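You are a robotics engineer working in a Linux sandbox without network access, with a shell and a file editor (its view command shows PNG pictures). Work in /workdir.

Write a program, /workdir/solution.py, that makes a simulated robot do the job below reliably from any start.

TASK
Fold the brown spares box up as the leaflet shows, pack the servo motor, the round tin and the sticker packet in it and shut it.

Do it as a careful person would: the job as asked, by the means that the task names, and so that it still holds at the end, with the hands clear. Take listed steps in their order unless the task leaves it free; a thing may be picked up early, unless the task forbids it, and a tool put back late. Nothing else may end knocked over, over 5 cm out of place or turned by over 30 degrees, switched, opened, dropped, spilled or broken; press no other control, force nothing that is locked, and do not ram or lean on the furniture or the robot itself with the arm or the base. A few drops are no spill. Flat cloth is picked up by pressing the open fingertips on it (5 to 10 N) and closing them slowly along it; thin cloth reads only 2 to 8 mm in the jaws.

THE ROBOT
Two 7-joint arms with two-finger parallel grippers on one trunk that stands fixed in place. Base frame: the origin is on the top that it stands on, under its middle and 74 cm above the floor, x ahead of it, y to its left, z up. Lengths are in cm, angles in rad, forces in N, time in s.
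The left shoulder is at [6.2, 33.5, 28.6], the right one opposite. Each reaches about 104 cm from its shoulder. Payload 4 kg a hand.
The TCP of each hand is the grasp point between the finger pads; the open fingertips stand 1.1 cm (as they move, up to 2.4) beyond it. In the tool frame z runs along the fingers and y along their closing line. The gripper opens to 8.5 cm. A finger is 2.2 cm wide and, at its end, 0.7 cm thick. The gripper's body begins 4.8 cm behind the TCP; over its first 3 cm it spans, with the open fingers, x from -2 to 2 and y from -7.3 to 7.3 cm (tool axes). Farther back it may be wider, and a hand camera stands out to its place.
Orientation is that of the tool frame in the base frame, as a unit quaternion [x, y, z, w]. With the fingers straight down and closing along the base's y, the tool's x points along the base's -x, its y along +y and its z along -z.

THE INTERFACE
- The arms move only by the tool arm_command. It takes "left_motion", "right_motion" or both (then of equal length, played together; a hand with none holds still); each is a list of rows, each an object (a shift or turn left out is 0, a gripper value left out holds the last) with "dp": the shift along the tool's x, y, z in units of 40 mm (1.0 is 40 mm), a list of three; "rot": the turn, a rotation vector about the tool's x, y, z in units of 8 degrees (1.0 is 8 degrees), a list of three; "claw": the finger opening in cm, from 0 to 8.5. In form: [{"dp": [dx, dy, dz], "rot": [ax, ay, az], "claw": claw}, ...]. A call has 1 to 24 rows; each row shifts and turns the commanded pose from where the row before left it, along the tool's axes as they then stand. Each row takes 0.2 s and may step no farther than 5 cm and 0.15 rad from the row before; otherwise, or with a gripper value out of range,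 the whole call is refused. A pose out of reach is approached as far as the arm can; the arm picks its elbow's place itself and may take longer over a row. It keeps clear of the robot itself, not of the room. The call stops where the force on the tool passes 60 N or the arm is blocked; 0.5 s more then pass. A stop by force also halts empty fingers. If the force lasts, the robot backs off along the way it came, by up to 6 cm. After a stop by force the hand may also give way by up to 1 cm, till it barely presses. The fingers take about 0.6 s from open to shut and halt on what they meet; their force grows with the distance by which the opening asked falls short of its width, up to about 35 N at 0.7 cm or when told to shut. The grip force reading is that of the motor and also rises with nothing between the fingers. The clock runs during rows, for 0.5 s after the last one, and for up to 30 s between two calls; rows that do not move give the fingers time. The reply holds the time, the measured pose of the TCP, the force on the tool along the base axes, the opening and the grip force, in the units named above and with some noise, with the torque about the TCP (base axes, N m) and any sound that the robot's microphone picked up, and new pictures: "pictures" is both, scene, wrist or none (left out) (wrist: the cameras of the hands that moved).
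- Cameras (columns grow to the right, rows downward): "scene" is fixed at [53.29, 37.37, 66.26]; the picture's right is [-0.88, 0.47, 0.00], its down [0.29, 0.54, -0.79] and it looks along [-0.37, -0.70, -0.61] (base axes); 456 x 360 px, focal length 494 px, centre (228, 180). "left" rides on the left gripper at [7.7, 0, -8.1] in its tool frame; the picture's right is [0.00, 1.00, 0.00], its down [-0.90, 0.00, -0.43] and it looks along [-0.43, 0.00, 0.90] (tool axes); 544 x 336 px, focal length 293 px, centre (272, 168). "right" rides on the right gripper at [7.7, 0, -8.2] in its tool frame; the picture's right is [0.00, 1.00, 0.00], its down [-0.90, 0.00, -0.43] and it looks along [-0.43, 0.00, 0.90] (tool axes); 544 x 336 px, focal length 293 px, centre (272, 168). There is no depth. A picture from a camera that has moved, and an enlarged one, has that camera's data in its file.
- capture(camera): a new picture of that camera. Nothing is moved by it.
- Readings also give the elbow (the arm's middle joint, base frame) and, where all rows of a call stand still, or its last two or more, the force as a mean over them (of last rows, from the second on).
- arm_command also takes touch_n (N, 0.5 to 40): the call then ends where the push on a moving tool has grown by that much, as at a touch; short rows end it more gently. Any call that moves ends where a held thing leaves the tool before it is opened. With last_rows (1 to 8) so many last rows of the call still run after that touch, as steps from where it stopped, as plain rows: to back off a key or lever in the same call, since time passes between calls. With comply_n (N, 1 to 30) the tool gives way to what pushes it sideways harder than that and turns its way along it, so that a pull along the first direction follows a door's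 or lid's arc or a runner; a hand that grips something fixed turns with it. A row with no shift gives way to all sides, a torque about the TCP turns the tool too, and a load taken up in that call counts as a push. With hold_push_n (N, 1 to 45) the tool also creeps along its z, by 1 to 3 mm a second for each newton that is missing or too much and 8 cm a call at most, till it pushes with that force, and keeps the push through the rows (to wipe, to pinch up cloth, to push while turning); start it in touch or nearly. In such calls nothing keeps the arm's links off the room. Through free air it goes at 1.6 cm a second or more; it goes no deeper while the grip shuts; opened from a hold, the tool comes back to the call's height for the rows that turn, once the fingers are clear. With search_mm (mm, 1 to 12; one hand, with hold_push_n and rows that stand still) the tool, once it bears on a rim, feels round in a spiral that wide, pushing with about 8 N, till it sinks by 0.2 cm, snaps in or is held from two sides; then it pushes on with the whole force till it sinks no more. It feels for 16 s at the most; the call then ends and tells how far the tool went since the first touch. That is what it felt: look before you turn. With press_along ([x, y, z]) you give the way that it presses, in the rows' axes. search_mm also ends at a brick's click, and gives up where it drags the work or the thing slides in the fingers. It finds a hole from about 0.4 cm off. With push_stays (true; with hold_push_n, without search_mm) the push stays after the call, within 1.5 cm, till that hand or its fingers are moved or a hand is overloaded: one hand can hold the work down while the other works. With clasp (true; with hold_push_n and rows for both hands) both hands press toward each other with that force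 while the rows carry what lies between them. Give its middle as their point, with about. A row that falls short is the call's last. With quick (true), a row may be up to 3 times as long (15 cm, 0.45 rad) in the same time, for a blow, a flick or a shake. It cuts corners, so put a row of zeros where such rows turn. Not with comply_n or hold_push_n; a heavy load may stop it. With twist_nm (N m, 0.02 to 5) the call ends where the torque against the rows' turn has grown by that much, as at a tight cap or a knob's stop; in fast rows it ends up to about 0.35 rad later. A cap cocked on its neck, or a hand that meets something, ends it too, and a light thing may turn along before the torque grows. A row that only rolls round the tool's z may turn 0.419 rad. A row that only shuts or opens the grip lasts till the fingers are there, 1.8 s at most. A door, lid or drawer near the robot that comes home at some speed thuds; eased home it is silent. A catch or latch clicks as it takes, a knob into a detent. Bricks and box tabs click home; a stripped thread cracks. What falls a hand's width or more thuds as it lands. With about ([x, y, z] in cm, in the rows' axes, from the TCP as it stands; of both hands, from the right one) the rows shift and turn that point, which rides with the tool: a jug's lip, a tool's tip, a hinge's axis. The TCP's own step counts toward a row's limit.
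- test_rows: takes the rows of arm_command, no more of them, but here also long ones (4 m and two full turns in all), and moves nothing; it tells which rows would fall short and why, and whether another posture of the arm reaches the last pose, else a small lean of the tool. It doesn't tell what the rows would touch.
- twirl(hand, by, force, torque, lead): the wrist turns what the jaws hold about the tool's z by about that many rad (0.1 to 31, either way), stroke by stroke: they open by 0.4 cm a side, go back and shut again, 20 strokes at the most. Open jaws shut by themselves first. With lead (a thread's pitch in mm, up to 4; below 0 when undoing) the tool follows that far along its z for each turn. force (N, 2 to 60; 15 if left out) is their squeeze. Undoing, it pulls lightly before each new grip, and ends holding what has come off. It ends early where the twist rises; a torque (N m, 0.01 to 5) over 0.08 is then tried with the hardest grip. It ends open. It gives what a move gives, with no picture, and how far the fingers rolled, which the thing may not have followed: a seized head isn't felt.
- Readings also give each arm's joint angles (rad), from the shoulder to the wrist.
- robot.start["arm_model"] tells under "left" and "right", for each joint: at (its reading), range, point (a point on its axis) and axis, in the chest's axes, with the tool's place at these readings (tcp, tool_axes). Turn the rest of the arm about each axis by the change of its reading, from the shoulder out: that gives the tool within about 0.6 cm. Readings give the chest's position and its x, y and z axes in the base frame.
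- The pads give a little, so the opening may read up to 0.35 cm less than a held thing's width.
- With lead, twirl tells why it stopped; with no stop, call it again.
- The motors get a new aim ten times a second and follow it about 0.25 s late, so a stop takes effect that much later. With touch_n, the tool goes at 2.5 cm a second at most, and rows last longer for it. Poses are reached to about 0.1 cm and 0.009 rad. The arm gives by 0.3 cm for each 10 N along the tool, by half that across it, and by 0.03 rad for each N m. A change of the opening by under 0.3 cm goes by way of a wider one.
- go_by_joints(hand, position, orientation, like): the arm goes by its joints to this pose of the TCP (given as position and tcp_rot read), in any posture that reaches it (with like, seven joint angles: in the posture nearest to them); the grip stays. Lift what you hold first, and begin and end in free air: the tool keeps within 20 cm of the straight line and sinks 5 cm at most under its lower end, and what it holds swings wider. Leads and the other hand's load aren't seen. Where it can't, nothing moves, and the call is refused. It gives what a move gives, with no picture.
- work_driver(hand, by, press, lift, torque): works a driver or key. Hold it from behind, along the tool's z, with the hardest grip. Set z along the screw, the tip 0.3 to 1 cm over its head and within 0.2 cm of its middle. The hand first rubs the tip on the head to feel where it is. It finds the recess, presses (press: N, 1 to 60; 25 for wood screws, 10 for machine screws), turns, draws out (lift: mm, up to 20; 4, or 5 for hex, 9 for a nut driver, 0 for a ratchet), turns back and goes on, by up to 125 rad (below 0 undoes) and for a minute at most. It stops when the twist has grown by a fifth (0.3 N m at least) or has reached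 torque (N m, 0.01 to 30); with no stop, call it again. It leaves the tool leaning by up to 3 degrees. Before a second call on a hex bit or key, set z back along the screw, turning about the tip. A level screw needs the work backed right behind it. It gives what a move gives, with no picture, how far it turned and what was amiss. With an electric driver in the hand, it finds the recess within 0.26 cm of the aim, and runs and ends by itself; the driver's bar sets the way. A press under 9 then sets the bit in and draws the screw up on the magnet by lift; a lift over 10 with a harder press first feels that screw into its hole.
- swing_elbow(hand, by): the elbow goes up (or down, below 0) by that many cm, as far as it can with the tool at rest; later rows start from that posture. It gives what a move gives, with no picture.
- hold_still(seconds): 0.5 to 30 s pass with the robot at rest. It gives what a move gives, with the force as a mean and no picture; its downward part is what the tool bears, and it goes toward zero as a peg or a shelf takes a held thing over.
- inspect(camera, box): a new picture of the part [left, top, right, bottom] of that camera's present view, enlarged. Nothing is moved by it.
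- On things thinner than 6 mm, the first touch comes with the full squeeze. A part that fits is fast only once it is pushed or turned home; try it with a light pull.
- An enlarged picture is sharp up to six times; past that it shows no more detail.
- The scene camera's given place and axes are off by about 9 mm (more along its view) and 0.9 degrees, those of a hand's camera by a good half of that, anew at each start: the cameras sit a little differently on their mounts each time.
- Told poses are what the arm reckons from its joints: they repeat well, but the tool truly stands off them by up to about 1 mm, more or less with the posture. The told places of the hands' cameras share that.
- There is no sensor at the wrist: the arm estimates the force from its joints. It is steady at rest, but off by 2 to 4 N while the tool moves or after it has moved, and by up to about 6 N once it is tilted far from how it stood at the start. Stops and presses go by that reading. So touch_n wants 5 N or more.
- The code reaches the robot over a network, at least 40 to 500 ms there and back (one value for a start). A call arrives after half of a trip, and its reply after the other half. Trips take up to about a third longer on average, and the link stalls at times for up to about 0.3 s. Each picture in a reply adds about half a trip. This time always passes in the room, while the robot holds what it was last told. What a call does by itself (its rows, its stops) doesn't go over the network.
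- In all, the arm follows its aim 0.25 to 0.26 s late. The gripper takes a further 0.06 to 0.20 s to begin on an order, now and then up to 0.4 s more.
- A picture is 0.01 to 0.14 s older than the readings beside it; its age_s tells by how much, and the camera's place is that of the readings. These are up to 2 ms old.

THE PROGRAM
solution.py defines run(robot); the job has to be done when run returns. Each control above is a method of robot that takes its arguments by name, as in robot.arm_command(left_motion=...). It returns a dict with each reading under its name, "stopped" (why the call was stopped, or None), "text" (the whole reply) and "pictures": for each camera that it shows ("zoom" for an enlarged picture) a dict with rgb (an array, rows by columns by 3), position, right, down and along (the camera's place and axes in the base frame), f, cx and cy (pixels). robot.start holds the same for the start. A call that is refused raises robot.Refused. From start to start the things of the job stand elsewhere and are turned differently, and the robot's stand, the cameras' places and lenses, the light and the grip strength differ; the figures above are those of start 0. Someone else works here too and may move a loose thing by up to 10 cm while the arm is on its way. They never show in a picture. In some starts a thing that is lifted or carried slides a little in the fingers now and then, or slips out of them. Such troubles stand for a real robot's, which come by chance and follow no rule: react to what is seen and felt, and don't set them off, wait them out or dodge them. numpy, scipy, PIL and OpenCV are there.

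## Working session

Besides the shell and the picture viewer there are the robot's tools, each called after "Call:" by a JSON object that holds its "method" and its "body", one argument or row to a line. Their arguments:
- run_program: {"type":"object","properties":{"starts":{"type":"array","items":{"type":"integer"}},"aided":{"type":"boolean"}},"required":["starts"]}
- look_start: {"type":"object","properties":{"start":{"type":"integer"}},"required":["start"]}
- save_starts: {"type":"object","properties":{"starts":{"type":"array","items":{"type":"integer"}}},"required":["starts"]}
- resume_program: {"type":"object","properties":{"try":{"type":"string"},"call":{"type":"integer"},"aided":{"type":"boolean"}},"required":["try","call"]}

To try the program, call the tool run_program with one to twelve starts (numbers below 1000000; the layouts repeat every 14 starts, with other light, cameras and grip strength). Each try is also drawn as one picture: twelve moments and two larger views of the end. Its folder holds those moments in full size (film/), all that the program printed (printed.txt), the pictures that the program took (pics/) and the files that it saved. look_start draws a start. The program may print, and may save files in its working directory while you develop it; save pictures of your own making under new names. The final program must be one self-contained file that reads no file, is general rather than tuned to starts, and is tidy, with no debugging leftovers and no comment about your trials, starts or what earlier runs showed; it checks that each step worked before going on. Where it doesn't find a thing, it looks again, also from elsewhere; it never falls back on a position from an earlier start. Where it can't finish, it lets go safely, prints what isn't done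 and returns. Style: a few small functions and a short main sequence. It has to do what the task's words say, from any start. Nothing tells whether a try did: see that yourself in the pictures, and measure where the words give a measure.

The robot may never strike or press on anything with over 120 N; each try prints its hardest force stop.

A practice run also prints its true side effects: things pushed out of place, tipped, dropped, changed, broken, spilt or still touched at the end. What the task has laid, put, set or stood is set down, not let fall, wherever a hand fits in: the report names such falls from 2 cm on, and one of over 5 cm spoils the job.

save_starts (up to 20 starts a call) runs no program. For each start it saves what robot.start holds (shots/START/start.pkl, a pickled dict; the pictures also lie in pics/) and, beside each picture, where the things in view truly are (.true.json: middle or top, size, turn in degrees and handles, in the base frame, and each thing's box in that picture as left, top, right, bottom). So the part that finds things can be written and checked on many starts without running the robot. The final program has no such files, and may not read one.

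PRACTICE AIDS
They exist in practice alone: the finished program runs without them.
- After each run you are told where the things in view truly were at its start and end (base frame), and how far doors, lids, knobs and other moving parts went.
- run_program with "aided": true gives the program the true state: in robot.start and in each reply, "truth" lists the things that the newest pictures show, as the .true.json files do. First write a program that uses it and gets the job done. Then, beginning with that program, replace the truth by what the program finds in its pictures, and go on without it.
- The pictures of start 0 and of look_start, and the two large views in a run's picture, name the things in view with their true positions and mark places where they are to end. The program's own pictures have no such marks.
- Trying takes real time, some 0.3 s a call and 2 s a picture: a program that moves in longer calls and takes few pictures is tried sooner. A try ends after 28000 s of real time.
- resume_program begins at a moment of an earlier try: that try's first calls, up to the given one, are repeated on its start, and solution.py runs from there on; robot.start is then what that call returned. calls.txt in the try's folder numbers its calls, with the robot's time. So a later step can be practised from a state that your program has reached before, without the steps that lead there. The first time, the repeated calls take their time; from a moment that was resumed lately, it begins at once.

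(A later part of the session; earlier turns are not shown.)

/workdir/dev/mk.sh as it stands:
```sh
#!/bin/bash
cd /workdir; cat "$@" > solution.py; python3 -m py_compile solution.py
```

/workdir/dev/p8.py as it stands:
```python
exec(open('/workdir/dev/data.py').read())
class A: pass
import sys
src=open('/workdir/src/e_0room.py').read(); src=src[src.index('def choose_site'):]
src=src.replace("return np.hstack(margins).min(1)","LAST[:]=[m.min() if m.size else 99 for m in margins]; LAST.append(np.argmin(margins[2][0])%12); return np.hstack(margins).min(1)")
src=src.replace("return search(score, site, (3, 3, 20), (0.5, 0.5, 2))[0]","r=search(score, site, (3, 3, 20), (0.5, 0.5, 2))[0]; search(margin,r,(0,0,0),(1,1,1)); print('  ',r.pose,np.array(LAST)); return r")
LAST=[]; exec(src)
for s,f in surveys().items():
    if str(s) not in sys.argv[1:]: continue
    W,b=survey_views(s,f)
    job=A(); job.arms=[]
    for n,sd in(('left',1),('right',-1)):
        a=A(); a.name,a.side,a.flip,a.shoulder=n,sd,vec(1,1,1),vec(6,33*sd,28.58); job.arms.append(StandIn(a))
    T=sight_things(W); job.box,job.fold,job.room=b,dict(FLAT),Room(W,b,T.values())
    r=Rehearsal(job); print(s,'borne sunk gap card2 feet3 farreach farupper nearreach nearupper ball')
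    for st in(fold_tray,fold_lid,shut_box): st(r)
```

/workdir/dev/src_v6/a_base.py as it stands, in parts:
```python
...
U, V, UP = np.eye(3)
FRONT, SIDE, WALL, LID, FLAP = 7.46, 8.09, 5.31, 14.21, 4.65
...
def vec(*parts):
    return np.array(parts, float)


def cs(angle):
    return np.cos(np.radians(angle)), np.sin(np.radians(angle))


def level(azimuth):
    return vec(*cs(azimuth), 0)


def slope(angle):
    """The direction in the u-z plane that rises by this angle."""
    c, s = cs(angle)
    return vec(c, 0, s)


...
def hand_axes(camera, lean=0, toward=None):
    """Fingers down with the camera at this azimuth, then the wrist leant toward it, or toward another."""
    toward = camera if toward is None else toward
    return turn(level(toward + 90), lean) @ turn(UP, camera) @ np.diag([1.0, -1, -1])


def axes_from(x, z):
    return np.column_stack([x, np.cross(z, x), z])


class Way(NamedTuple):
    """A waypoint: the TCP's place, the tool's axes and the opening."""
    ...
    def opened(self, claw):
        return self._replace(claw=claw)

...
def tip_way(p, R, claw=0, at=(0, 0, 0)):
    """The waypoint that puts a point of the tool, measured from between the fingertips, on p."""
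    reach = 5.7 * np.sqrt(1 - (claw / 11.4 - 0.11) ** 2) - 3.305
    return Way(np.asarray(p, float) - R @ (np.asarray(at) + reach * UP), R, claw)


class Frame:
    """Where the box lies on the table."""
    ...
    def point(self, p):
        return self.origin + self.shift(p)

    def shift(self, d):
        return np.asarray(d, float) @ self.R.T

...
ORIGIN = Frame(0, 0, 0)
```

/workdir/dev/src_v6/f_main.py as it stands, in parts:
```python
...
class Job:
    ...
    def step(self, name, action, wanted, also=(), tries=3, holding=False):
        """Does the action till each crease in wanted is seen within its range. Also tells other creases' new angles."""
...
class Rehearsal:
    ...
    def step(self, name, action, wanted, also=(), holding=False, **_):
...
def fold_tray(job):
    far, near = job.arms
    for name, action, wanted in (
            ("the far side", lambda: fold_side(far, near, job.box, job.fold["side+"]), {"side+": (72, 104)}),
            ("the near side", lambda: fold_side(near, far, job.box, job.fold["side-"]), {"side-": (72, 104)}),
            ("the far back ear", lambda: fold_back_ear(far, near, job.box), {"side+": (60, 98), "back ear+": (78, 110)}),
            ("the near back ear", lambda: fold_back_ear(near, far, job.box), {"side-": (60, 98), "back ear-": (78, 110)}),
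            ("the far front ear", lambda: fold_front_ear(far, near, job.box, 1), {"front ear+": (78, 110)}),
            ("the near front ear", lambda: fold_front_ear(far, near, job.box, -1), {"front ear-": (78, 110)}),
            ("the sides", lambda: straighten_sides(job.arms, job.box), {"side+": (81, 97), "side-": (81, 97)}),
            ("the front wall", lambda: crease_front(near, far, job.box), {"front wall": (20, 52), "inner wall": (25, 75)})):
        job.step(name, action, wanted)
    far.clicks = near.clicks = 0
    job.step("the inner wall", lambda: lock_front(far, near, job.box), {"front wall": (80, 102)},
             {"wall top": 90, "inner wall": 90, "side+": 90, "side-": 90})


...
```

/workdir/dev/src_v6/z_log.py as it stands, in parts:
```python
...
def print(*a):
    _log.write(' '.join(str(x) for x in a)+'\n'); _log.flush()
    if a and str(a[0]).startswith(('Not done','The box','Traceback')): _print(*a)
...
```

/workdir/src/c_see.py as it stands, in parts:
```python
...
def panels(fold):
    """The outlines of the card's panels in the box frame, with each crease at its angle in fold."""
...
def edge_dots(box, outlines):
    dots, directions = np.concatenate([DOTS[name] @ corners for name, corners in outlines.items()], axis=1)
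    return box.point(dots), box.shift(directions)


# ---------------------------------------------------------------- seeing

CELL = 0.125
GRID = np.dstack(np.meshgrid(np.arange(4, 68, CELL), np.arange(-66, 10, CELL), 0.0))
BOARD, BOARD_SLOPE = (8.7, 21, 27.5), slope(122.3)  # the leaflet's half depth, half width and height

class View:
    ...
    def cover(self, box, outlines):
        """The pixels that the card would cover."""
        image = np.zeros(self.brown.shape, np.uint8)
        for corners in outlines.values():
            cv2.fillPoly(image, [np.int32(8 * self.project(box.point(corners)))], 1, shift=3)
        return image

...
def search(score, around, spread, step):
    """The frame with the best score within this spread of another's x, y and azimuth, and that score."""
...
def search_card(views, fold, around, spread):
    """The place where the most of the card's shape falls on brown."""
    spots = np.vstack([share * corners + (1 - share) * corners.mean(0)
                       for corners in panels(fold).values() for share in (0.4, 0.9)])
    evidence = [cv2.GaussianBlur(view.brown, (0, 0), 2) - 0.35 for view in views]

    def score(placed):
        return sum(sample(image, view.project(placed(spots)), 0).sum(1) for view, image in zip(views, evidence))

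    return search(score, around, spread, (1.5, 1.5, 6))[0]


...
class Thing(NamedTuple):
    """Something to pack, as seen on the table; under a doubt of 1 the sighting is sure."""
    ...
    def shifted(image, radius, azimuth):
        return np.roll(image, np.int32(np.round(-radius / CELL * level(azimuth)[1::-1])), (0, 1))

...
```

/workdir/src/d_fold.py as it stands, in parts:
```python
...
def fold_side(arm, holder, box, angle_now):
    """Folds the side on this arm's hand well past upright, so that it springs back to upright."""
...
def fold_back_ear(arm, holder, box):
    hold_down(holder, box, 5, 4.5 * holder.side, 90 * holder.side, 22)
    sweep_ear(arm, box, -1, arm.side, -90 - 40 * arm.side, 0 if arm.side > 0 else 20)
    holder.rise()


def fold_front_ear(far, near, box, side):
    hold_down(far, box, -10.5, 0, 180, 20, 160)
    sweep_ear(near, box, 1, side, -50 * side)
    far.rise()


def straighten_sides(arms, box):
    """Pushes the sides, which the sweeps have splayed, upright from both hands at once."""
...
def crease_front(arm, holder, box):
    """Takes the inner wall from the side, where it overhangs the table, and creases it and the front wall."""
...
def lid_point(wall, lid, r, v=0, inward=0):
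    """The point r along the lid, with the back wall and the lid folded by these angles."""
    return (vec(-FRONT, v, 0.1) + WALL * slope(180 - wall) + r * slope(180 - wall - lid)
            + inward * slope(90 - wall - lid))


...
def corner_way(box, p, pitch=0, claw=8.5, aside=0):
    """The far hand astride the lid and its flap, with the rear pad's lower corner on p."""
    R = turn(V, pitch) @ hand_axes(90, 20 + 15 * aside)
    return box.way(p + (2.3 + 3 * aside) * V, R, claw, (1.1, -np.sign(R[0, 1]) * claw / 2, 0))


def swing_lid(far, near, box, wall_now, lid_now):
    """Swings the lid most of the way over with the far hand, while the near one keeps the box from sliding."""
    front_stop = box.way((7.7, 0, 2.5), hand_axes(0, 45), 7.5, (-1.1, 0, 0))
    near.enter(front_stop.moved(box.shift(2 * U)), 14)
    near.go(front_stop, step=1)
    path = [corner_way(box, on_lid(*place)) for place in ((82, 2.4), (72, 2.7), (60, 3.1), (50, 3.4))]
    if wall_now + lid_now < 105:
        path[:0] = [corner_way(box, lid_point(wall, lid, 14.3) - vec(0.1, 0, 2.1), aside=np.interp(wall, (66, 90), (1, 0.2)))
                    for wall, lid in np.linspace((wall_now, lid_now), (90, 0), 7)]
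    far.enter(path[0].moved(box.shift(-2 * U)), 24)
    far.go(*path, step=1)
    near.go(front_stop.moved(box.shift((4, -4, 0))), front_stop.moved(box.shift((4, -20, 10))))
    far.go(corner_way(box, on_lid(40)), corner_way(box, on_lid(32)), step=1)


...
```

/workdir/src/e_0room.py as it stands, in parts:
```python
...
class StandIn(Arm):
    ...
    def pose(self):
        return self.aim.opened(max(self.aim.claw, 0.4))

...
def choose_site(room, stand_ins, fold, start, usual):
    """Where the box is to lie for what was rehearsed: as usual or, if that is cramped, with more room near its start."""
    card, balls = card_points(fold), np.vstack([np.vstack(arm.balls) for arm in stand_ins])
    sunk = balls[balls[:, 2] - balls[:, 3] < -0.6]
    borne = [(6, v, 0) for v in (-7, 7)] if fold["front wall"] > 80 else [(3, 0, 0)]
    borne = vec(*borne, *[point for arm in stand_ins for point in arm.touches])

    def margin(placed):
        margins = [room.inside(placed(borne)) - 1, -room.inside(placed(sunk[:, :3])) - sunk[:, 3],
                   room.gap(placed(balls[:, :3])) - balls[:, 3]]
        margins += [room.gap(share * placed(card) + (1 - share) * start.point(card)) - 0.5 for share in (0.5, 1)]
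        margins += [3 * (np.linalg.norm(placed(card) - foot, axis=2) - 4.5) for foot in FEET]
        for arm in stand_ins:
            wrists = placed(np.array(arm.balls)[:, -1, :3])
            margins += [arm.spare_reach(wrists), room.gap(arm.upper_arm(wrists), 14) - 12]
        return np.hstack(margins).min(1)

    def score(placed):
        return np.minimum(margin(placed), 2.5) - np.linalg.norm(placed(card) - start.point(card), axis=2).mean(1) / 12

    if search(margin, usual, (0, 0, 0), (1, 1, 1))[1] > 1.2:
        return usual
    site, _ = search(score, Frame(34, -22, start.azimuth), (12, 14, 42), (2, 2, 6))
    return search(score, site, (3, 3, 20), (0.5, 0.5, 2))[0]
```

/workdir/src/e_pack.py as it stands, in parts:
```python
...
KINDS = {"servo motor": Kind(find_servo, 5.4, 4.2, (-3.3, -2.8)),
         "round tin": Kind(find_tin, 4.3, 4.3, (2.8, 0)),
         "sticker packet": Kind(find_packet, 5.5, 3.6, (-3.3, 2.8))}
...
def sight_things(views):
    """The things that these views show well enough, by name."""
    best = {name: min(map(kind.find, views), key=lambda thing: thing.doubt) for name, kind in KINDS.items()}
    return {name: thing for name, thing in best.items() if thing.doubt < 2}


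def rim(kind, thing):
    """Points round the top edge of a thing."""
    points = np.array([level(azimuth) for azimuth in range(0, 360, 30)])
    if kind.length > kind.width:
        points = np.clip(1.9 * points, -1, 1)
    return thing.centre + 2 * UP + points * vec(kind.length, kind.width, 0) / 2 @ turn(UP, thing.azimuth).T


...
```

```bash
cd /workdir; python3 - <<'EOF'
s=open('src/e_0room.py').read()
old=s[s.index("    site, _ = search(score, Frame(34, -22, start.azimuth)"):]
new='''    azimuth, turning = room.edge.azimuth / 2, abs(room.edge.azimuth) / 2 + 5  # from as usual to square with the edge
    site, _ = search(score, Frame(34, -22, azimuth), (12, 14, turning), (2, 2, 4))
    return search(score, Frame(*site.pose[:2], azimuth), (3, 3, turning), (0.5, 0.5, 2))[0]


'''
open('src/e_0room.py','w').write(s.replace(old,new))
s=open('dev/p8.py').read()
s=s.replace('''"return search(score, site, (3, 3, 20), (0.5, 0.5, 2))[0]","r=search(score, site, (3, 3, 20), (0.5, 0.5, 2))[0];''','''"return search(score, Frame(*site.pose[:2], azimuth), (3, 3, turning), (0.5, 0.5, 2))[0]","r=search(score, Frame(*site.pose[:2], azimuth), (3, 3, turning), (0.5, 0.5, 2))[0];''')
s=s.replace("if str(s) not in sys.argv[1:]: continue","if str(s%14) not in sys.argv[1:] or (s%14 in done and s%14!=8): continue\n    done.add(s%14)").replace("LAST=[];","LAST=[]; done=set();").replace("print(s,'borne","print(s,s%14,job.room.edge.pose,'borne")
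open('dev/p8.py','w').write(s)
EOF
nproc; (python3 dev/p8.py 0 1 2 3 4 5 6 > /tmp/a.txt &  python3 dev/p8.py 7 9 10 11 12 13 > /tmp/b.txt & python3 dev/p8.py 8 > /tmp/c.txt; wait); cat /tmp/a.txt /tmp/b.txt | cut -c1-120; grep -v borne /tmp/c.txt | awk '{k=NR%8; a[k]=a[k] "\n" substr($0,1,118)} END{print a[1]; print a[7]}' | head -5; cut -c1-44 /tmp/c.txt | paste - - - - - - - - - | cut -c1-420 | sed 's/  */ /g'
```

```text
2
19 5 [ 44.9 -21.    0.7] borne sunk gap card2 feet3 farreach farupper nearreach nearupper ball
20 6 [ 45.1 -28.7   0.6] borne sunk gap card2 feet3 farreach farupper nearreach nearupper ball
28 0 [ 44.8 -21.9   0.3] borne sunk gap card2 feet3 farreach farupper nearreach nearupper ball
29 1 [ 45.2 -27.5   0.3] borne sunk gap card2 feet3 farreach farupper nearreach nearupper ball
17 3 [ 44.8 -20.6  -0.8] borne sunk gap card2 feet3 farreach farupper nearreach nearupper ball
18 4 [ 44.8 -22.7   0. ] borne sunk gap card2 feet3 farreach farupper nearreach nearupper ball
30 2 [ 44.8 -19.    0. ] borne sunk gap card2 feet3 farreach farupper nearreach nearupper ball
23 9 [ 45.  -15.7  -0.1] borne sunk gap card2 feet3 farreach farupper nearreach nearupper ball
26 12 [ 44.8 -25.9  -0.2] borne sunk gap card2 feet3 farreach farupper nearreach nearupper ball
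21 7 [ 45.2 -25.6   0.3] borne sunk gap card2 feet3 farreach farupper nearreach nearupper ball
24 10 [ 45.1 -20.6  -0.7] borne sunk gap card2 feet3 farreach farupper nearreach nearupper ball
25 11 [ 45.2 -26.8   0.7] borne sunk gap card2 feet3 farreach farupper nearreach nearupper ball
27 13 [ 44.9 -26.8   0.6] borne sunk gap card2 feet3 farreach farupper nearreach nearupper ball

   [ 38.5 -32.  -41.6] [  1.   99.    0.9   2.5   2.8  16.5  41.7 111.7   1.9   0.8   0.8  45.7   8. ]
   [ 38.5 -32.  -41.1] [  1.1  99.    1.2   2.6   3.2  15.9  41.8 112.    2.    0.8   0.9  46.    8. ]
   [ 38.5 -23.5   4.9] [  0.8  99.    1.1   1.8   1.2  28.2  61.7 143.9   4.8   1.3   1.   27.5   7. ]
   [ 38.5 -22.5   3.4] [  1.3  99.    1.2   2.1   1.1  28.1  58.6 139.3   4.8   1.3   1.2  28.1   6. ]
22 8 [ 60.9 -16.4 -44.6] borne sunk gap card	 [ 38.5 -32. -41.6] [ 1. 99. 0.9 	 [ 38. -27.5 -25.6] [ 2.5 99. 2.5 	 [ 40. -28. -23.6] [ 2.5 99. 2.8 	 [ 36.5 -32.5 -33.6] [ 2.1 99. 2.2 	 [ 38.5 -30. -25.6] [ 2.6 10.9 11.8 	 [ 38. -25. -9.6] [ 6. 99. 6.8 	 [ 32. -21. -11.6] [ 7.5 99. 0.5 1.8 	 [ 38. -23.5 2.4] [ 1.1 99. 1. 
36 8 [ 60.8 -16.4 -44.1] borne sunk gap card	 [ 38.5 -32. -41.1] [ 1.1 99. 1.2 	 [ 39. -28. -29.1] [ 2.6 99. 3.3 	 [ 37.5 -27. -31.1] [ 2.6 99. 3.2 	 [ 40. -27.5 -23.1] [ 2.9 99. 2.8 	 [ 36.5 -32.5 -35.1] [ 2.3 99. 2.6 	 [ 38.5 -30. -25.1] [ 2.7 10.8 12.1 	 [ 38. -24.5 -13.1] [ 5.9 99. 7.3 	 [ 33. -22.5 -15.1] [ 6. 99. 0.5 2.8 
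 [ 38.5 -23.5 4.9] [ 0.8 99. 1.1 	50 8 [ 61.3 -16.3 -45.6] borne sunk gap card	 [ 39. -31. -40.6] [ 1.1 99. 1.1 	 [ 38. -26.5 -24.6] [ 2.5 99. 3. 	 [ 39.5 -26. -20.6] [ 4.5 99. 2.7 	 [ 36.5 -31.5 -32.6] [ 2.6 99. 2.7 	 [ 38.5 -29.5 -24.6] [ 2.8 10.9 12.6 	 [ 38. -24.5 -12.6] [ 5.9 99. 8. 	 [ 33.5 -22.5 -14.6] [ 5.3 99. 0.9 
 [ 38.5 -22.5 3.4] [ 1.3 99. 1.2 	8 8 [ 60.7 -16.4 -44.1] borne sunk gap card2	 [ 38.5 -32. -41.1] [ 1.1 99. 1.2 	 [ 39. -28. -29.1] [ 2.5 99. 3.3 	 [ 37.5 -27. -33.1] [ 2.6 99. 2.9 	 [ 40. -27.5 -23.1] [ 2.9 99. 2.8 	 [ 36.5 -32. -33.1] [ 2.5 99. 2.2 	 [ 38.5 -30. -25.1] [ 2.6 10.9 12.1 	 [ 38. -24.5 -13.1] [ 5.8 99. 7.3 
 [ 33. -22.5 -15.1] [ 6. 99. 0.5 2.8 	 [ 38.5 -23. 2.9] [ 1.1 99. 0.8 	64 8 [ 60.9 -16.2 -45.5] borne sunk gap card	 [ 39. -31. -40.5] [ 0.8 99. 0.8 	 [ 38.5 -26.5 -26.5] [ 2.4 99. 2.5 	 [ 40. -26.5 -22.5] [ 3.3 99. 2.6 	 [ 36.5 -31.5 -32.5] [ 2.3 99. 2.5 	 [ 38.5 -29. -22.5] [ 2.8 10.9 12.3 	 [ 38. -24.5 -12.5] [ 5.6 99. 7.7 
 [ 33.5 -22.5 -14.5] [ 5. 99. 0.7 	 [ 38.5 -22.5 3.5] [ 1. 99. 1. 	106 8 [ 61.3 -16.2 -44.8] borne sunk gap car	 [ 39. -31. -41.8] [ 1.4 99. 0.9 	 [ 39.5 -27.5 -29.8] [ 2.6 99. 2.7 	 [ 38. -26.5 -31.8] [ 2.5 99. 2.5 	 [ 40. -27.5 -23.8] [ 3. 99. 2.7 	 [ 36. -32. -33.8] [ 2.9 99. 2.3 	 [ 38.5 -30. -25.8] [ 2.7 10.9 12. 
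 [ 38. -25. -9.8] [ 6.1 99. 7.1 	 [ 32.5 -22. -13.8] [ 6.6 99. 0.7 2.6 	 [ 38.5 -23.5 2.2] [ 0.9 99. 1. 	78 8 [ 60.8 -16.3 -44.2] borne sunk gap card	 [ 39. -30.5 -41.2] [ 1.7 99. 0.8 	 [ 40.5 -27. -31.2] [ 2.6 99. 3.2 	 [ 38. -26.5 -33.2] [ 2.6 99. 2.7 	 [ 40.5 -26.5 -25.2] [ 3. 99. 2.6 	 [ 36.5 -32. -33.2] [ 2.5 99. 2.8 
 [ 38.5 -30. -25.2] [ 2.6 10.9 12.7 	 [ 38. -25. -9.2] [ 6. 99. 7.8 	 [ 33. -22.5 -15.2] [ 6. 99. 0.9 3.4 	 [ 38.5 -23. 4.8] [ 1.1 99. 1.2 	92 8 [ 60.8 -16.5 -44.3] borne sunk gap card	 [ 38. -33. -41.3] [ 0.8 99. 1.3 	 [ 39. -28. -29.3] [ 2.6 99. 3.5 	 [ 37.5 -27. -29.3] [ 2.5 99. 3.9 	 [ 40. -27. -23.3] [ 3.3 99. 2.8 
 [ 36.5 -32. -33.3] [ 2.6 99. 2.7 	 [ 38.5 -30. -25.3] [ 2.7 10.8 12.6 	 [ 38. -25. -9.3] [ 6.1 99. 7.5 	 [ 33. -22.5 -15.3] [ 6.1 99. 0.8 3.3 	 [ 38.5 -23.5 4.7] [ 0.9 99. 1.2 	120 8 [ 61.3 -16.4 -45.1] borne sunk gap car	 [ 40. -30.5 -40.1] [ 1. 99. 0.8 	 [ 40. -27. -30.1] [ 2.5 99. 2.8 	 [ 38.5 -25.5 -28.1] [ 2.6 99. 2.7 
 [ 40. -27. -24.1] [ 3.2 99. 2.8 	 [ 36.5 -32. -34.1] [ 2.5 99. 2.6 	 [ 38.5 -29.5 -24.1] [ 3. 10.7 12.3 	 [ 38. -25. -10.1] [ 6. 99. 7.7 	 [ 33. -22. -14.1] [ 6.2 99. 0.7 3.1 	 [ 38.5 -23. 3.9] [ 1.1 99. 1.1 	134 8 [ 61.1 -16.4 -44.8] borne sunk gap car	 [ 37.5 -33.5 -39.8] [ 0.7 99. 0.7 	 [ 38. -27.5 -25.8] [ 2.5 99. 2.9 
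 [ 40. -27.5 -23.8] [ 2.9 99. 2.9 	 [ 36. -32. -33.8] [ 2.9 99. 2.4 	 [ 38.5 -30. -25.8] [ 2.6 10.9 12.1 	 [ 38. -25. -9.8] [ 6. 99. 7.3 	 [ 32.5 -22. -13.8] [ 6.6 99. 0.7 2.8 	 [ 38.5 -23. 4.2] [ 1.2 99. 0.8 	148 8 [ 61.2 -16.4 -45.4] borne sunk gap car	 [ 39. -32. -40.4] [ 0.5 99. 0.8 	 [ 38. -26.5 -24.4] [ 2.6 99. 2.5 
 [ 40. -27. -22.4] [ 3.3 99. 2.6 	 [ 36.5 -32. -34.4] [ 2.3 99. 2.4 	 [ 38.5 -29.5 -24.4] [ 2.8 10.8 12.2 	 [ 38. -25. -10.4] [ 5.9 99. 7.4 	 [ 33.5 -22.5 -14.4] [ 5.4 99. 0.5 	 [ 38. -23. 1.6] [ 1.4 99. 1.2 			
```

```bash
cd /workdir; dev/mk.sh src/[a-f]_*.py; awk 'length>120{print FILENAME":"FNR": "length": "$0}' src/[a-f]_*.py; python3 -m pyflakes solution.py 2>&1 | head; wc -l solution.py; python3 - <<'EOF'
import re
s=open('/workdir/solution.py').read()
for n in re.findall(r'def (\w+)',s)+re.findall(r'^([A-Z_]+)\b',s,re.M):
    if len(re.findall(r'\b'+n+r'\b',s))<2: print('unused',n)
EOF
```

```text
src/b_arm.py:157: 121:             ways.append(Way(start.p + share * shift, start.R @ Rotation.from_rotvec(share * spin).as_matrix(), end.claw))
src/c_see.py:114: 124:     xs, ys, azimuths = (middle + np.arange(-half, half + by / 2, by) for middle, half, by in zip(around.pose, spread, step))
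src/c_see.py:183: 121:             total += np.nansum(np.minimum(steps / 0.3, 1)) + (view.brown[view.cover(box, outlines) > 0] - 0.5).sum() / 20
src/c_see.py:231: 127:     for width, spread, step in ((3, (33, 45, 180), (3, 3, 12)), (1, (4, 4, 12), (1, 1, 3)), (0.4, (1, 1, 3), (0.33, 0.33, 1))):
src/c_see.py:233: 122:                    for image in (cv2.dilate(view.pale, np.ones([int(7 * width) | 1] * 2)), view.light)] for view in views]
src/c_see.py:255: 123:                 things.append(Thing(GRID[0, 0] + CELL * vec(*centre, 0), angle + 90 * (sides[0] < sides[1]), misfit / 0.3))
src/c_see.py:278: 125:     steps = [np.clip(shifted(pale, 1.6, azimuth) - shifted(light, 2.4, azimuth), -0.3, 0.3) for azimuth in range(0, 360, 15)]
src/d_fold.py:89: 134:     for angle, radius, claw in ((-31, 5.3, 8.5), (-15, 5.3, 8), (0, 5.3, 7), (16, 5.3, 5.5), (33, 5.3, 4), (50, 5.3, 4), (70, 3.9, 4),
src/d_fold.py:90: 121:                                 (90, 4.4, 4), (108, 4.6, 4), (125, 4.6, 4), (140, 4.6, 4), (150, 4.6, 4), (160, 4.6, 4)):
src/d_fold.py:135: 124:         edge = vec(FRONT, -7.7, 0.1) + WALL * slope(wall) + 0.49 * slope(wall + curl / 4) + (3.4 if aside > 65 else 4) * out
src/d_fold.py:270: 121:         return box.way(lid_point(wall, 0, LID, 2) + 1.5 * out, axes_from(V * c - out * s, -out * c - V * s)).opened(claw)
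src/d_fold.py:303: 125:         path[:0] = [corner_way(box, lid_point(wall, lid, 14.3) - vec(0.1, 0, 2.1), aside=np.interp(wall, (66, 90), (1, 0.2)))
src/e_0room.py:39: 121:     within = [share * corners + (1 - share) * corners.mean(0) for corners in outlines.values() for share in (0.15, 0.55)]
src/e_0room.py:74: 121:     """Where the box is to lie for what was rehearsed: as usual or, if that is cramped, with more room near its start."""
src/e_pack.py:67: 123:         way = tip_way(thing.centre + UP * (0.35 + 1.1 * s) - 0.6 * s / c * level(azimuth), hand_axes(azimuth, lean), width)
src/e_pack.py:115: 125:         others = [rim(KINDS[other], seen) for other, seen in {**job.things, **sight_things([view])}.items() if other != name]
src/f_main.py:37: 122:         """Finds the box, near its last place or farther off, in one of the guessed shapes, and measures these creases."""
src/f_main.py:159: 121:             ("the far back ear", lambda: fold_back_ear(far, near, job.box), {"side+": (60, 98), "back ear+": (78, 110)}),
src/f_main.py:160: 122:             ("the near back ear", lambda: fold_back_ear(near, far, job.box), {"side-": (60, 98), "back ear-": (78, 110)}),
src/f_main.py:164: 124:             ("the front wall", lambda: crease_front(near, far, job.box), {"front wall": (20, 52), "inner wall": (25, 75)})):
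python3.13: No module named pyflakes
1368 solution.py
```

```bash
cd /workdir; python3 - <<'EOF'
def sub(f,*pairs):
    s=open('src/'+f).read()
    for a,b in pairs:
        assert s.count(a)==1,(f,a)
        s=s.replace(a,b)
    open('src/'+f,'w').write(s)
sub('b_arm.py',('''            ways.append(Way(start.p + share * shift, start.R @ Rotation.from_rotvec(share * spin).as_matrix(), end.claw))
''','''            R = start.R @ Rotation.from_rotvec(share * spin).as_matrix()
            ways.append(Way(start.p + share * shift, R, end.claw))
'''))
sub('c_see.py',('''    xs, ys, azimuths = (middle + np.arange(-half, half + by / 2, by) for middle, half, by in zip(around.pose, spread, step))
''','''    xs, ys, azimuths = (middle + np.arange(-half, half + by / 2, by)
                        for middle, half, by in zip(around.pose, spread, step))
'''),('''            total += np.nansum(np.minimum(steps / 0.3, 1)) + (view.brown[view.cover(box, outlines) > 0] - 0.5).sum() / 20
''','''            covered = view.brown[view.cover(box, outlines) > 0]
            total += np.nansum(np.minimum(steps / 0.3, 1)) + (covered - 0.5).sum() / 20
'''),('''    for width, spread, step in ((3, (33, 45, 180), (3, 3, 12)), (1, (4, 4, 12), (1, 1, 3)), (0.4, (1, 1, 3), (0.33, 0.33, 1))):
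        images = [[cv2.GaussianBlur(image, (0, 0), 2 * width)
                   for image in (cv2.dilate(view.pale, np.ones([int(7 * width) | 1] * 2)), view.light)] for view in views]
''','''    for width, spread, step in ((3, (33, 45, 180), (3, 3, 12)), (1, (4, 4, 12), (1, 1, 3)),
                                (0.4, (1, 1, 3), (0.33, 0.33, 1))):
        ink = np.ones([int(7 * width) | 1] * 2)
        images = [[cv2.GaussianBlur(image, (0, 0), 2 * width) for image in (cv2.dilate(view.pale, ink), view.light)]
                  for view in views]
'''),('''                things.append(Thing(GRID[0, 0] + CELL * vec(*centre, 0), angle + 90 * (sides[0] < sides[1]), misfit / 0.3))
''','''                azimuth = angle + 90 * (sides[0] < sides[1])
                things.append(Thing(GRID[0, 0] + CELL * vec(*centre, 0), azimuth, misfit / 0.3))
'''),('''    steps = [np.clip(shifted(pale, 1.6, azimuth) - shifted(light, 2.4, azimuth), -0.3, 0.3) for azimuth in range(0, 360, 15)]
''','''    steps = [np.clip(shifted(pale, 1.6, azimuth) - shifted(light, 2.4, azimuth), -0.3, 0.3)
             for azimuth in range(0, 360, 15)]
'''))
sub('d_fold.py',('''    for angle, radius, claw in ((-31, 5.3, 8.5), (-15, 5.3, 8), (0, 5.3, 7), (16, 5.3, 5.5), (33, 5.3, 4), (50, 5.3, 4), (70, 3.9, 4),
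                                (90, 4.4, 4), (108, 4.6, 4), (125, 4.6, 4), (140, 4.6, 4), (150, 4.6, 4), (160, 4.6, 4)):
        c, s = cs(angle)
''','''    for angle in (-31, -15, 0, 16, 33, 50, 70, 90, 108, 125, 140, 150, 160):
        radius = np.interp(angle, (50, 70, 90, 108), (5.3, 3.9, 4.4, 4.6))
        claw = np.interp(angle, (-31, -15, 0, 16, 33), (8.5, 8, 7, 5.5, 4))
        c, s = cs(angle)
'''),('''        edge = vec(FRONT, -7.7, 0.1) + WALL * slope(wall) + 0.49 * slope(wall + curl / 4) + (3.4 if aside > 65 else 4) * out
        return box.way(edge, R, claw, (0, under * (claw / 2 - gap), -depth))
''','''        crease = vec(FRONT, -7.7, 0.1) + WALL * slope(wall) + 0.49 * slope(wall + curl / 4)
        return box.way(crease + (3.4 if aside > 65 else 4) * out, R, claw, (0, under * (claw / 2 - gap), -depth))
'''),('''        return box.way(lid_point(wall, 0, LID, 2) + 1.5 * out, axes_from(V * c - out * s, -out * c - V * s)).opened(claw)
''','''        R = axes_from(V * c - out * s, -out * c - V * s)
        return box.way(lid_point(wall, 0, LID, 2) + 1.5 * out, R).opened(claw)
'''),('''    front_stop = box.way((7.7, 0, 2.5), hand_axes(0, 45), 7.5, (-1.1, 0, 0))
    near.enter''','''    def behind(wall, lid):
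        aside = np.interp(wall, (66, 90), (1, 0.2))
        return corner_way(box, lid_point(wall, lid, 14.3) - vec(0.1, 0, 2.1), aside=aside)

    front_stop = box.way((7.7, 0, 2.5), hand_axes(0, 45), 7.5, (-1.1, 0, 0))
    near.enter'''),('''        path[:0] = [corner_way(box, lid_point(wall, lid, 14.3) - vec(0.1, 0, 2.1), aside=np.interp(wall, (66, 90), (1, 0.2)))
                    for wall, lid in np.linspace((wall_now, lid_now), (90, 0), 7)]
''','''        path = [behind(*angles) for angles in np.linspace((wall_now, lid_now), (90, 0), 7)] + path
'''))
sub('e_0room.py',('''    within = [share * corners + (1 - share) * corners.mean(0) for corners in outlines.values() for share in (0.15, 0.55)]
    return np.vstack([edge_dots(ORIGIN, outlines)[0][::every], *within])
''','''    return np.vstack([edge_dots(ORIGIN, outlines)[0][::every], spots_within(outlines, (0.15, 0.55))])
'''),('''"""Where the box is to lie for what was rehearsed: as usual or, if that is cramped, with more room near its start."""''','''"""Where the box is to lie for what was rehearsed: as usual or, if that is cramped, at a roomier place nearby."""'''))
sub('c_see.py',('''    spots = np.vstack([share * corners + (1 - share) * corners.mean(0)
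                       for corners in panels(fold).values() for share in (0.4, 0.9)])
''','''    spots = spots_within(panels(fold), (0.4, 0.9))
'''),('''    return box.point(dots), box.shift(directions)
''','''    return box.point(dots), box.shift(directions)


def spots_within(outlines, shares):
    """Points at these shares of the way from each panel's middle to its corners."""
    return np.vstack([share * corners + (1 - share) * corners.mean(0)
                      for corners in outlines.values() for share in shares])
'''))
sub('e_pack.py',('''        way = tip_way(thing.centre + UP * (0.35 + 1.1 * s) - 0.6 * s / c * level(azimuth), hand_axes(azimuth, lean), width)
        way, fits = way.opened(width + 2.2), lean <= 15 and width == kind.width
''','''        tips = thing.centre + UP * (0.35 + 1.1 * s) - 0.6 * s / c * level(azimuth)
        way = tip_way(tips, hand_axes(azimuth, lean), width).opened(width + 2.2)
        fits = lean <= 15 and width == kind.width
'''),('''        others = [rim(KINDS[other], seen) for other, seen in {**job.things, **sight_things([view])}.items() if other != name]
''','''        known = {**job.things, **sight_things([view])}
        others = [rim(KINDS[other], known[other]) for other in known if other != name]
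'''))
sub('f_main.py',('''"""Finds the box, near its last place or farther off, in one of the guessed shapes, and measures these creases."""''','''"""Finds the box, at its last place or farther off, in one of the guessed shapes; measures these creases."""'''),
('''    for name, action, wanted in (
            ("the far side", lambda: fold_side(far, near, job.box, job.fold["side+"]), {"side+": (72, 104)}),
            ("the near side", lambda: fold_side(near, far, job.box, job.fold["side-"]), {"side-": (72, 104)}),
            ("the far back ear", lambda: fold_back_ear(far, near, job.box), {"side+": (60, 98), "back ear+": (78, 110)}),
            ("the near back ear", lambda: fold_back_ear(near, far, job.box), {"side-": (60, 98), "back ear-": (78, 110)}),
            ("the far front ear", lambda: fold_front_ear(far, near, job.box, 1), {"front ear+": (78, 110)}),
            ("the near front ear", lambda: fold_front_ear(far, near, job.box, -1), {"front ear-": (78, 110)}),
            ("the sides", lambda: straighten_sides(job.arms, job.box), {"side+": (81, 97), "side-": (81, 97)}),
            ("the front wall", lambda: crease_front(near, far, job.box), {"front wall": (20, 52), "inner wall": (25, 75)})):
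        job.step(name, action, wanted)
''','''    square, splayed = (78, 110), (60, 98)
    job.step("the far side", lambda: fold_side(far, near, job.box, job.fold["side+"]), {"side+": (72, 104)})
    job.step("the near side", lambda: fold_side(near, far, job.box, job.fold["side-"]), {"side-": (72, 104)})
    job.step("the far back ear", lambda: fold_back_ear(far, near, job.box), {"side+": splayed, "back ear+": square})
    job.step("the near back ear", lambda: fold_back_ear(near, far, job.box), {"side-": splayed, "back ear-": square})
    job.step("the far front ear", lambda: fold_front_ear(far, near, job.box, 1), {"front ear+": square})
    job.step("the near front ear", lambda: fold_front_ear(far, near, job.box, -1), {"front ear-": square})
    job.step("the sides", lambda: straighten_sides(job.arms, job.box), {"side+": (81, 97), "side-": (81, 97)})
    job.step("the front wall", lambda: crease_front(near, far, job.box),
             {"front wall": (20, 52), "inner wall": (25, 75)})
'''))
EOF
awk 'length>120{print FILENAME":"FNR": "length": "$0}' src/[a-f]_*.py; for f in src/[a-f]_*.py; do echo $f; tail -c 3 $f | xxd -p; head -c 30 $f | head -1; done; python3 dev/p3.py 3 | cut -c1-300
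```

```text
src/a_base.py
"""Folds the brown spares box,src/b_arm.py
# ----------------------------src/c_see.py
# ----------------------------src/d_fold.py
# ----------------------------src/e_0room.py
# ----------------------------src/e_pack.py
# ----------------------------src/f_main.py
# ----------------------------17 3 None [ 34.8 -16.3   0. ] [ 35.9 -16.3   0. ] 2 servo in l10 c3.4 round in l0 c9.0 stick[ 16.8 -38.4]>[ 32.  -40.5] i12.5 l30 c11.4/10.5 r18.9 stick in l0 c9.6bash: xxd: command not found
bash: xxd: command not found
bash: xxd: command not found
bash: xxd: command not found
bash: xxd: command not found
bash: xxd: command not found
bash: xxd: command not found
```

```bash
cd /workdir; cat > dev/mk.sh <<'EOF'
#!/bin/bash
cd /workdir; python3 - "$@" <<'PY'
import sys
open('solution.py','w').write('\n\n\n'.join(open(f).read().strip('\n') for f in sys.argv[1:])+'\n')
PY
python3 -m py_compile solution.py
EOF
rm -rf dev/src_v6; cp -r src dev/src_v6; dev/mk.sh src/[a-f]_*.py src/z_log.py; wc -l solution.py
```

```text
1469 solution.py
```

Call:
{"method": "run_program", "body": {
  "starts": [204,218,232,200,201,202,203,205,206,207,212,213]
}}

```text
start 204: the program ran to its end; ended at 1342 s after 492 calls; force stops 0; side effects: none; picture: runs/078_start204/film.png
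truly, at the start (base frame, cm): brown spares box middle [19.9, 16.3, 0.1], turned 140.0 degrees; servo motor middle [20.5, 42.2, 1.0], turned 19.0 degrees; brown spares box inside top [19.8, 16.2, 0.2], turned 140.0 degrees; round tin middle [42.2, 27.6, 1.0], turned 11.0 degrees; sticker packet middle [34.4, 35.1, 0.9], turned 19.0 degrees; leaflet middle [34.3, -7.0, 13.8], turned -139.0 degrees; brown spares box left side middle [28.1, 9.4, 0.1], turned to -0.0 degrees (shut 90.0, open 0.0); brown spares box left front ear middle [34.6, 17.1, 0.1], turned to -0.0 degrees (shut 90.0, open 0.0); brown spares box left back ear middle [21.6, 1.7, 0.1], turned to 0.0 degrees (shut 90.0, open 0.0); brown spares box front wall middle [26.4, 24.0, 0.1], turned to -0.0 degrees (shut 90.0, open 0.0); brown spares box wall top middle [28.3, 26.2, 0.1], turned to -0.0 degrees (shut 90.0, open 0.0); brown spares box inner wall middle [30.1, 28.4, 0.1], turned to -0.0 degrees (shut 90.0, open 0.0); brown spares box back wall middle [13.4, 8.6, 0.1], turned to -0.0 degrees (shut 90.0, open 0.0); brown spares box left lid wing middle [14.3, -5.5, 0.1], turned to 0.0 degrees (shut 90.0, open 0.0)
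truly, at the end (base frame, cm): leaflet middle [34.3, -6.9, 13.8], turned -139.0 degrees; brown spares box right lid wing middle [39.6, 31.2, 3.3], turned to 94.3 degrees (shut 90.0, open 0.0); brown spares box left lid wing middle [38.4, 16.1, 3.3], turned to 92.9 degrees (shut 90.0, open 0.0); brown spares box right side middle [39.9, 31.7, 2.8], turned to 89.8 degrees (shut 90.0, open 0.0); brown spares box left side middle [38.6, 15.6, 2.8], turned to 89.6 degrees (shut 90.0, open 0.0); brown spares box lid middle [38.7, 23.7, 5.4], turned to 92.5 degrees (shut 90.0, open 0.0); brown spares box back wall middle [31.7, 24.3, 2.8], turned to 87.8 degrees (shut 90.0, open 0.0); brown spares box wall top middle [46.5, 23.1, 5.4], turned to 91.0 degrees (shut 90.0, open 0.0); brown spares box inner wall middle [46.2, 23.1, 2.8], turned to 88.2 degrees (shut 90.0, open 0.0); brown spares box front wall middle [46.7, 23.0, 2.8], turned to 89.5 degrees (shut 90.0, open 0.0)
truly, parts that move: brown spares box left side turns from 90 (shut) to 0 (open) degrees: -0 at the start, -0 to 144.8 on the way, 89.6 at the end; brown spares box left front ear turns from 90 (shut) to 0 (open) degrees: -0 at the start, -14.5 to 161.2 on the way, 89.6 at the end; brown spares box left back ear turns from 90 (shut) to 0 (open) degrees: 0 at the start, -14.5 to 161.5 on the way, 89.5 at the end; brown spares box front wall turns from 90 (shut) to 0 (open) degrees: -0 at the start, -0.5 to 90.3 on the way, 89.5 at the end; brown spares box wall top turns from 90 (shut) to 0 (open) degrees: -0 at the start, -0 to 101.5 on the way, 91 at the end; brown spares box inner wall turns from 90 (shut) to 0 (open) degrees: -0 at the start, -0 to 105.3 on the way, 88.2 at the end; brown spares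 box back wall turns from 90 (shut) to 0 (open) degrees: -0 at the start, -3.1 to 90.5 on the way, 87.8 at the end; brown spares box left lid wing turns from 90 (shut) to 0 (open) degrees: 0 at the start, 0 to 157 on the way, 92.9 at the end
The box is folded, packed and shut.

start 218: the program ran to its end; ended at 1231 s after 513 calls; force stops 0; side effects: none; picture: runs/078_start218/film.png
truly, at the start (base frame, cm): brown spares box middle [19.9, 16.3, 0.1], turned 140.0 degrees; servo motor middle [20.5, 42.2, 1.0], turned 19.0 degrees; brown spares box inside top [19.8, 16.2, 0.2], turned 140.0 degrees; round tin middle [42.2, 27.6, 1.0], turned 11.0 degrees; sticker packet middle [34.4, 35.1, 0.9], turned 19.0 degrees; leaflet middle [34.3, -7.0, 13.8], turned -139.0 degrees; brown spares box left side middle [28.1, 9.4, 0.1], turned to -0.0 degrees (shut 90.0, open 0.0); brown spares box left front ear middle [34.6, 17.1, 0.1], turned to -0.0 degrees (shut 90.0, open 0.0); brown spares box left back ear middle [21.6, 1.7, 0.1], turned to 0.0 degrees (shut 90.0, open 0.0); brown spares box front wall middle [26.4, 24.0, 0.1], turned to -0.0 degrees (shut 90.0, open 0.0); brown spares box wall top middle [28.3, 26.2, 0.1], turned to -0.0 degrees (shut 90.0, open 0.0); brown spares box back wall middle [13.4, 8.6, 0.1], turned to -0.0 degrees (shut 90.0, open 0.0); brown spares box left lid wing middle [14.3, -5.5, 0.1], turned to 0.0 degrees (shut 90.0, open 0.0); brown spares box inner wall middle [30.1, 28.4, 0.1], turned to -0.0 degrees (shut 90.0, open 0.0); brown spares box lid middle [7.1, 1.1, 0.1], turned to 0.0 degrees (shut 90.0, open 0.0); brown spares box right side middle [11.7, 23.2, 0.1], turned to -0.0 degrees (shut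 90.0, open 0.0)
truly, at the end (base frame, cm): brown spares box middle [43.6, 24.6, 0.1], turned 94.0 degrees; servo motor middle [20.5, 42.2, 1.0], turned 19.0 degrees; brown spares box inside top [43.4, 24.5, 0.2], turned 94.0 degrees; round tin middle [22.9, 49.5, 1.0], turned 54.0 degrees; sticker packet middle [54.2, 14.4, 0.9], turned -22.0 degrees; leaflet middle [34.1, -6.8, 13.8], turned -140.0 degrees; brown spares box right lid wing middle [23.6, 30.7, 5.1], turned to 93.4 degrees (shut 90.0, open 0.0); brown spares box left lid wing middle [24.7, 14.6, 5.0], turned to 68.2 degrees (shut 90.0, open 0.0); brown spares box lid flap middle [15.2, 22.4, 5.3], turned to 17.7 degrees (shut 90.0, open 0.0); brown spares box left back ear middle [36.9, 18.8, 2.7], turned to 92.5 degrees (shut 90.0, open 0.0); brown spares box right back ear middle [36.1, 29.3, 2.7], turned to 93.1 degrees (shut 90.0, open 0.0); brown spares box lid middle [24.1, 23.1, 3.0], turned to -7.9 degrees (shut 90.0, open 0.0); brown spares box left side middle [44.2, 16.5, 2.8], turned to 90.8 degrees (shut 90.0, open 0.0); brown spares box right side middle [43.0, 32.6, 2.8], turned to 89.8 degrees (shut 90.0, open 0.0); brown spares box back wall middle [33.6, 23.8, 0.9], turned to 18.2 degrees (shut 90.0, open 0.0); brown spares box wall top middle [50.8, 25.1, 5.4], turned to 91.9 degrees (shut 90.0, open 0.0)
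truly, parts that move: brown spares box left side turns from 90 (shut) to 0 (open) degrees: -0 at the start, -0 to 147 on the way, 90.8 at the end; brown spares box left front ear turns from 90 (shut) to 0 (open) degrees: -0 at the start, -22.3 to 157.4 on the way, 89.6 at the end; brown spares box left back ear turns from 90 (shut) to 0 (open) degrees: 0 at the start, -22.2 to 159.3 on the way, 92.5 at the end; brown spares box front wall turns from 90 (shut) to 0 (open) degrees: -0 at the start, -0.6 to 90.5 on the way, 89.5 at the end; brown spares box wall top turns from 90 (shut) to 0 (open) degrees: -0 at the start, -0 to 93.2 on the way, 91.9 at the end; brown spares box back wall turns from 90 (shut) to 0 (open) degrees: -0 at the start, -3.1 to 65.9 on the way, 18.2 at the end; brown spares box left lid wing turns from 90 (shut) to 0 (open) degrees: 0 at the start, 0 to 157.9 on the way, 68.2 at the end; brown spares box inner wall turns from 90 (shut) to 0 (open) degrees: -0 at the start, -0 to 135.2 on the way, 87.3 at the end
Not done: folding the lid, packing, shutting the box (the box is not seen in the shape that it should have).

start 232: the program ran to its end; ended at 1252 s after 507 calls; force stops 0; side effects: none; picture: runs/078_start232/film.png
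truly, at the start (base frame, cm): brown spares box middle [19.9, 16.3, 0.1], turned 140.0 degrees; servo motor middle [20.5, 42.2, 1.0], turned 19.0 degrees; brown spares box inside top [19.8, 16.2, 0.2], turned 140.0 degrees; round tin middle [42.2, 27.6, 1.0], turned 11.0 degrees; sticker packet middle [34.4, 35.1, 0.9], turned 19.0 degrees; leaflet middle [34.3, -7.0, 13.8], turned -139.0 degrees; brown spares box left side middle [28.1, 9.4, 0.1], turned to -0.0 degrees (shut 90.0, open 0.0); brown spares box left front ear middle [34.6, 17.1, 0.1], turned to -0.0 degrees (shut 90.0, open 0.0); brown spares box left back ear middle [21.6, 1.7, 0.1], turned to 0.0 degrees (shut 90.0, open 0.0); brown spares box left lid wing middle [14.3, -5.5, 0.1], turned to 0.0 degrees (shut 90.0, open 0.0); brown spares box front wall middle [26.4, 24.0, 0.1], turned to -0.0 degrees (shut 90.0, open 0.0); brown spares box back wall middle [13.4, 8.6, 0.1], turned to -0.0 degrees (shut 90.0, open 0.0); brown spares box wall top middle [28.3, 26.2, 0.1], turned to -0.0 degrees (shut 90.0, open 0.0); brown spares box inner wall middle [30.1, 28.4, 0.1], turned to -0.0 degrees (shut 90.0, open 0.0); brown spares box lid middle [7.1, 1.1, 0.1], turned to 0.0 degrees (shut 90.0, open 0.0); brown spares box right side middle [11.7, 23.2, 0.1], turned to -0.0 degrees (shut 90.0, open 0.0)
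truly, at the end (base frame, cm): leaflet middle [34.5, -7.1, 13.8], turned -140.0 degrees; brown spares box left lid wing middle [38.9, 15.3, 3.1], turned to 90.9 degrees (shut 90.0, open 0.0); brown spares box right lid wing middle [39.5, 30.6, 3.1], turned to 94.1 degrees (shut 90.0, open 0.0); brown spares box right side middle [39.8, 31.1, 2.8], turned to 89.8 degrees (shut 90.0, open 0.0); brown spares box left side middle [39.2, 14.9, 2.8], turned to 90.1 degrees (shut 90.0, open 0.0); brown spares box lid middle [38.9, 23.0, 5.2], turned to 94.1 degrees (shut 90.0, open 0.0); brown spares box back wall middle [31.9, 23.2, 2.8], turned to 87.8 degrees (shut 90.0, open 0.0); brown spares box wall top middle [46.7, 22.7, 5.4], turned to 91.6 degrees (shut 90.0, open 0.0); brown spares box inner wall middle [46.5, 22.7, 2.8], turned to 87.6 degrees (shut 90.0, open 0.0); brown spares box front wall middle [47.0, 22.7, 2.8], turned to 89.5 degrees (shut 90.0, open 0.0)
truly, parts that move: brown spares box left side turns from 90 (shut) to 0 (open) degrees: -0 at the start, -0 to 141.2 on the way, 90.1 at the end; brown spares box left front ear turns from 90 (shut) to 0 (open) degrees: -0 at the start, -7.1 to 162.8 on the way, 89.6 at the end; brown spares box left back ear turns from 90 (shut) to 0 (open) degrees: 0 at the start, -7 to 159.9 on the way, 89.5 at the end; brown spares box left lid wing turns from 90 (shut) to 0 (open) degrees: 0 at the start, 0 to 156 on the way, 90.9 at the end; brown spares box front wall turns from 90 (shut) to 0 (open) degrees: -0 at the start, -0.4 to 90.6 on the way, 89.5 at the end; brown spares box back wall turns from 90 (shut) to 0 (open) degrees: -0 at the start, -3 to 90.5 on the way, 87.8 at the end; brown spares box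 wall top turns from 90 (shut) to 0 (open) degrees: -0 at the start, -0 to 92 on the way, 91.6 at the end; brown spares box inner wall turns from 90 (shut) to 0 (open) degrees: -0 at the start, -0 to 115.9 on the way, 87.6 at the end
The box is folded, packed and shut.

start 200: the program ran to its end; ended at 1068 s after 414 calls; force stops 0; side effects: none; picture: runs/078_start200/film.png
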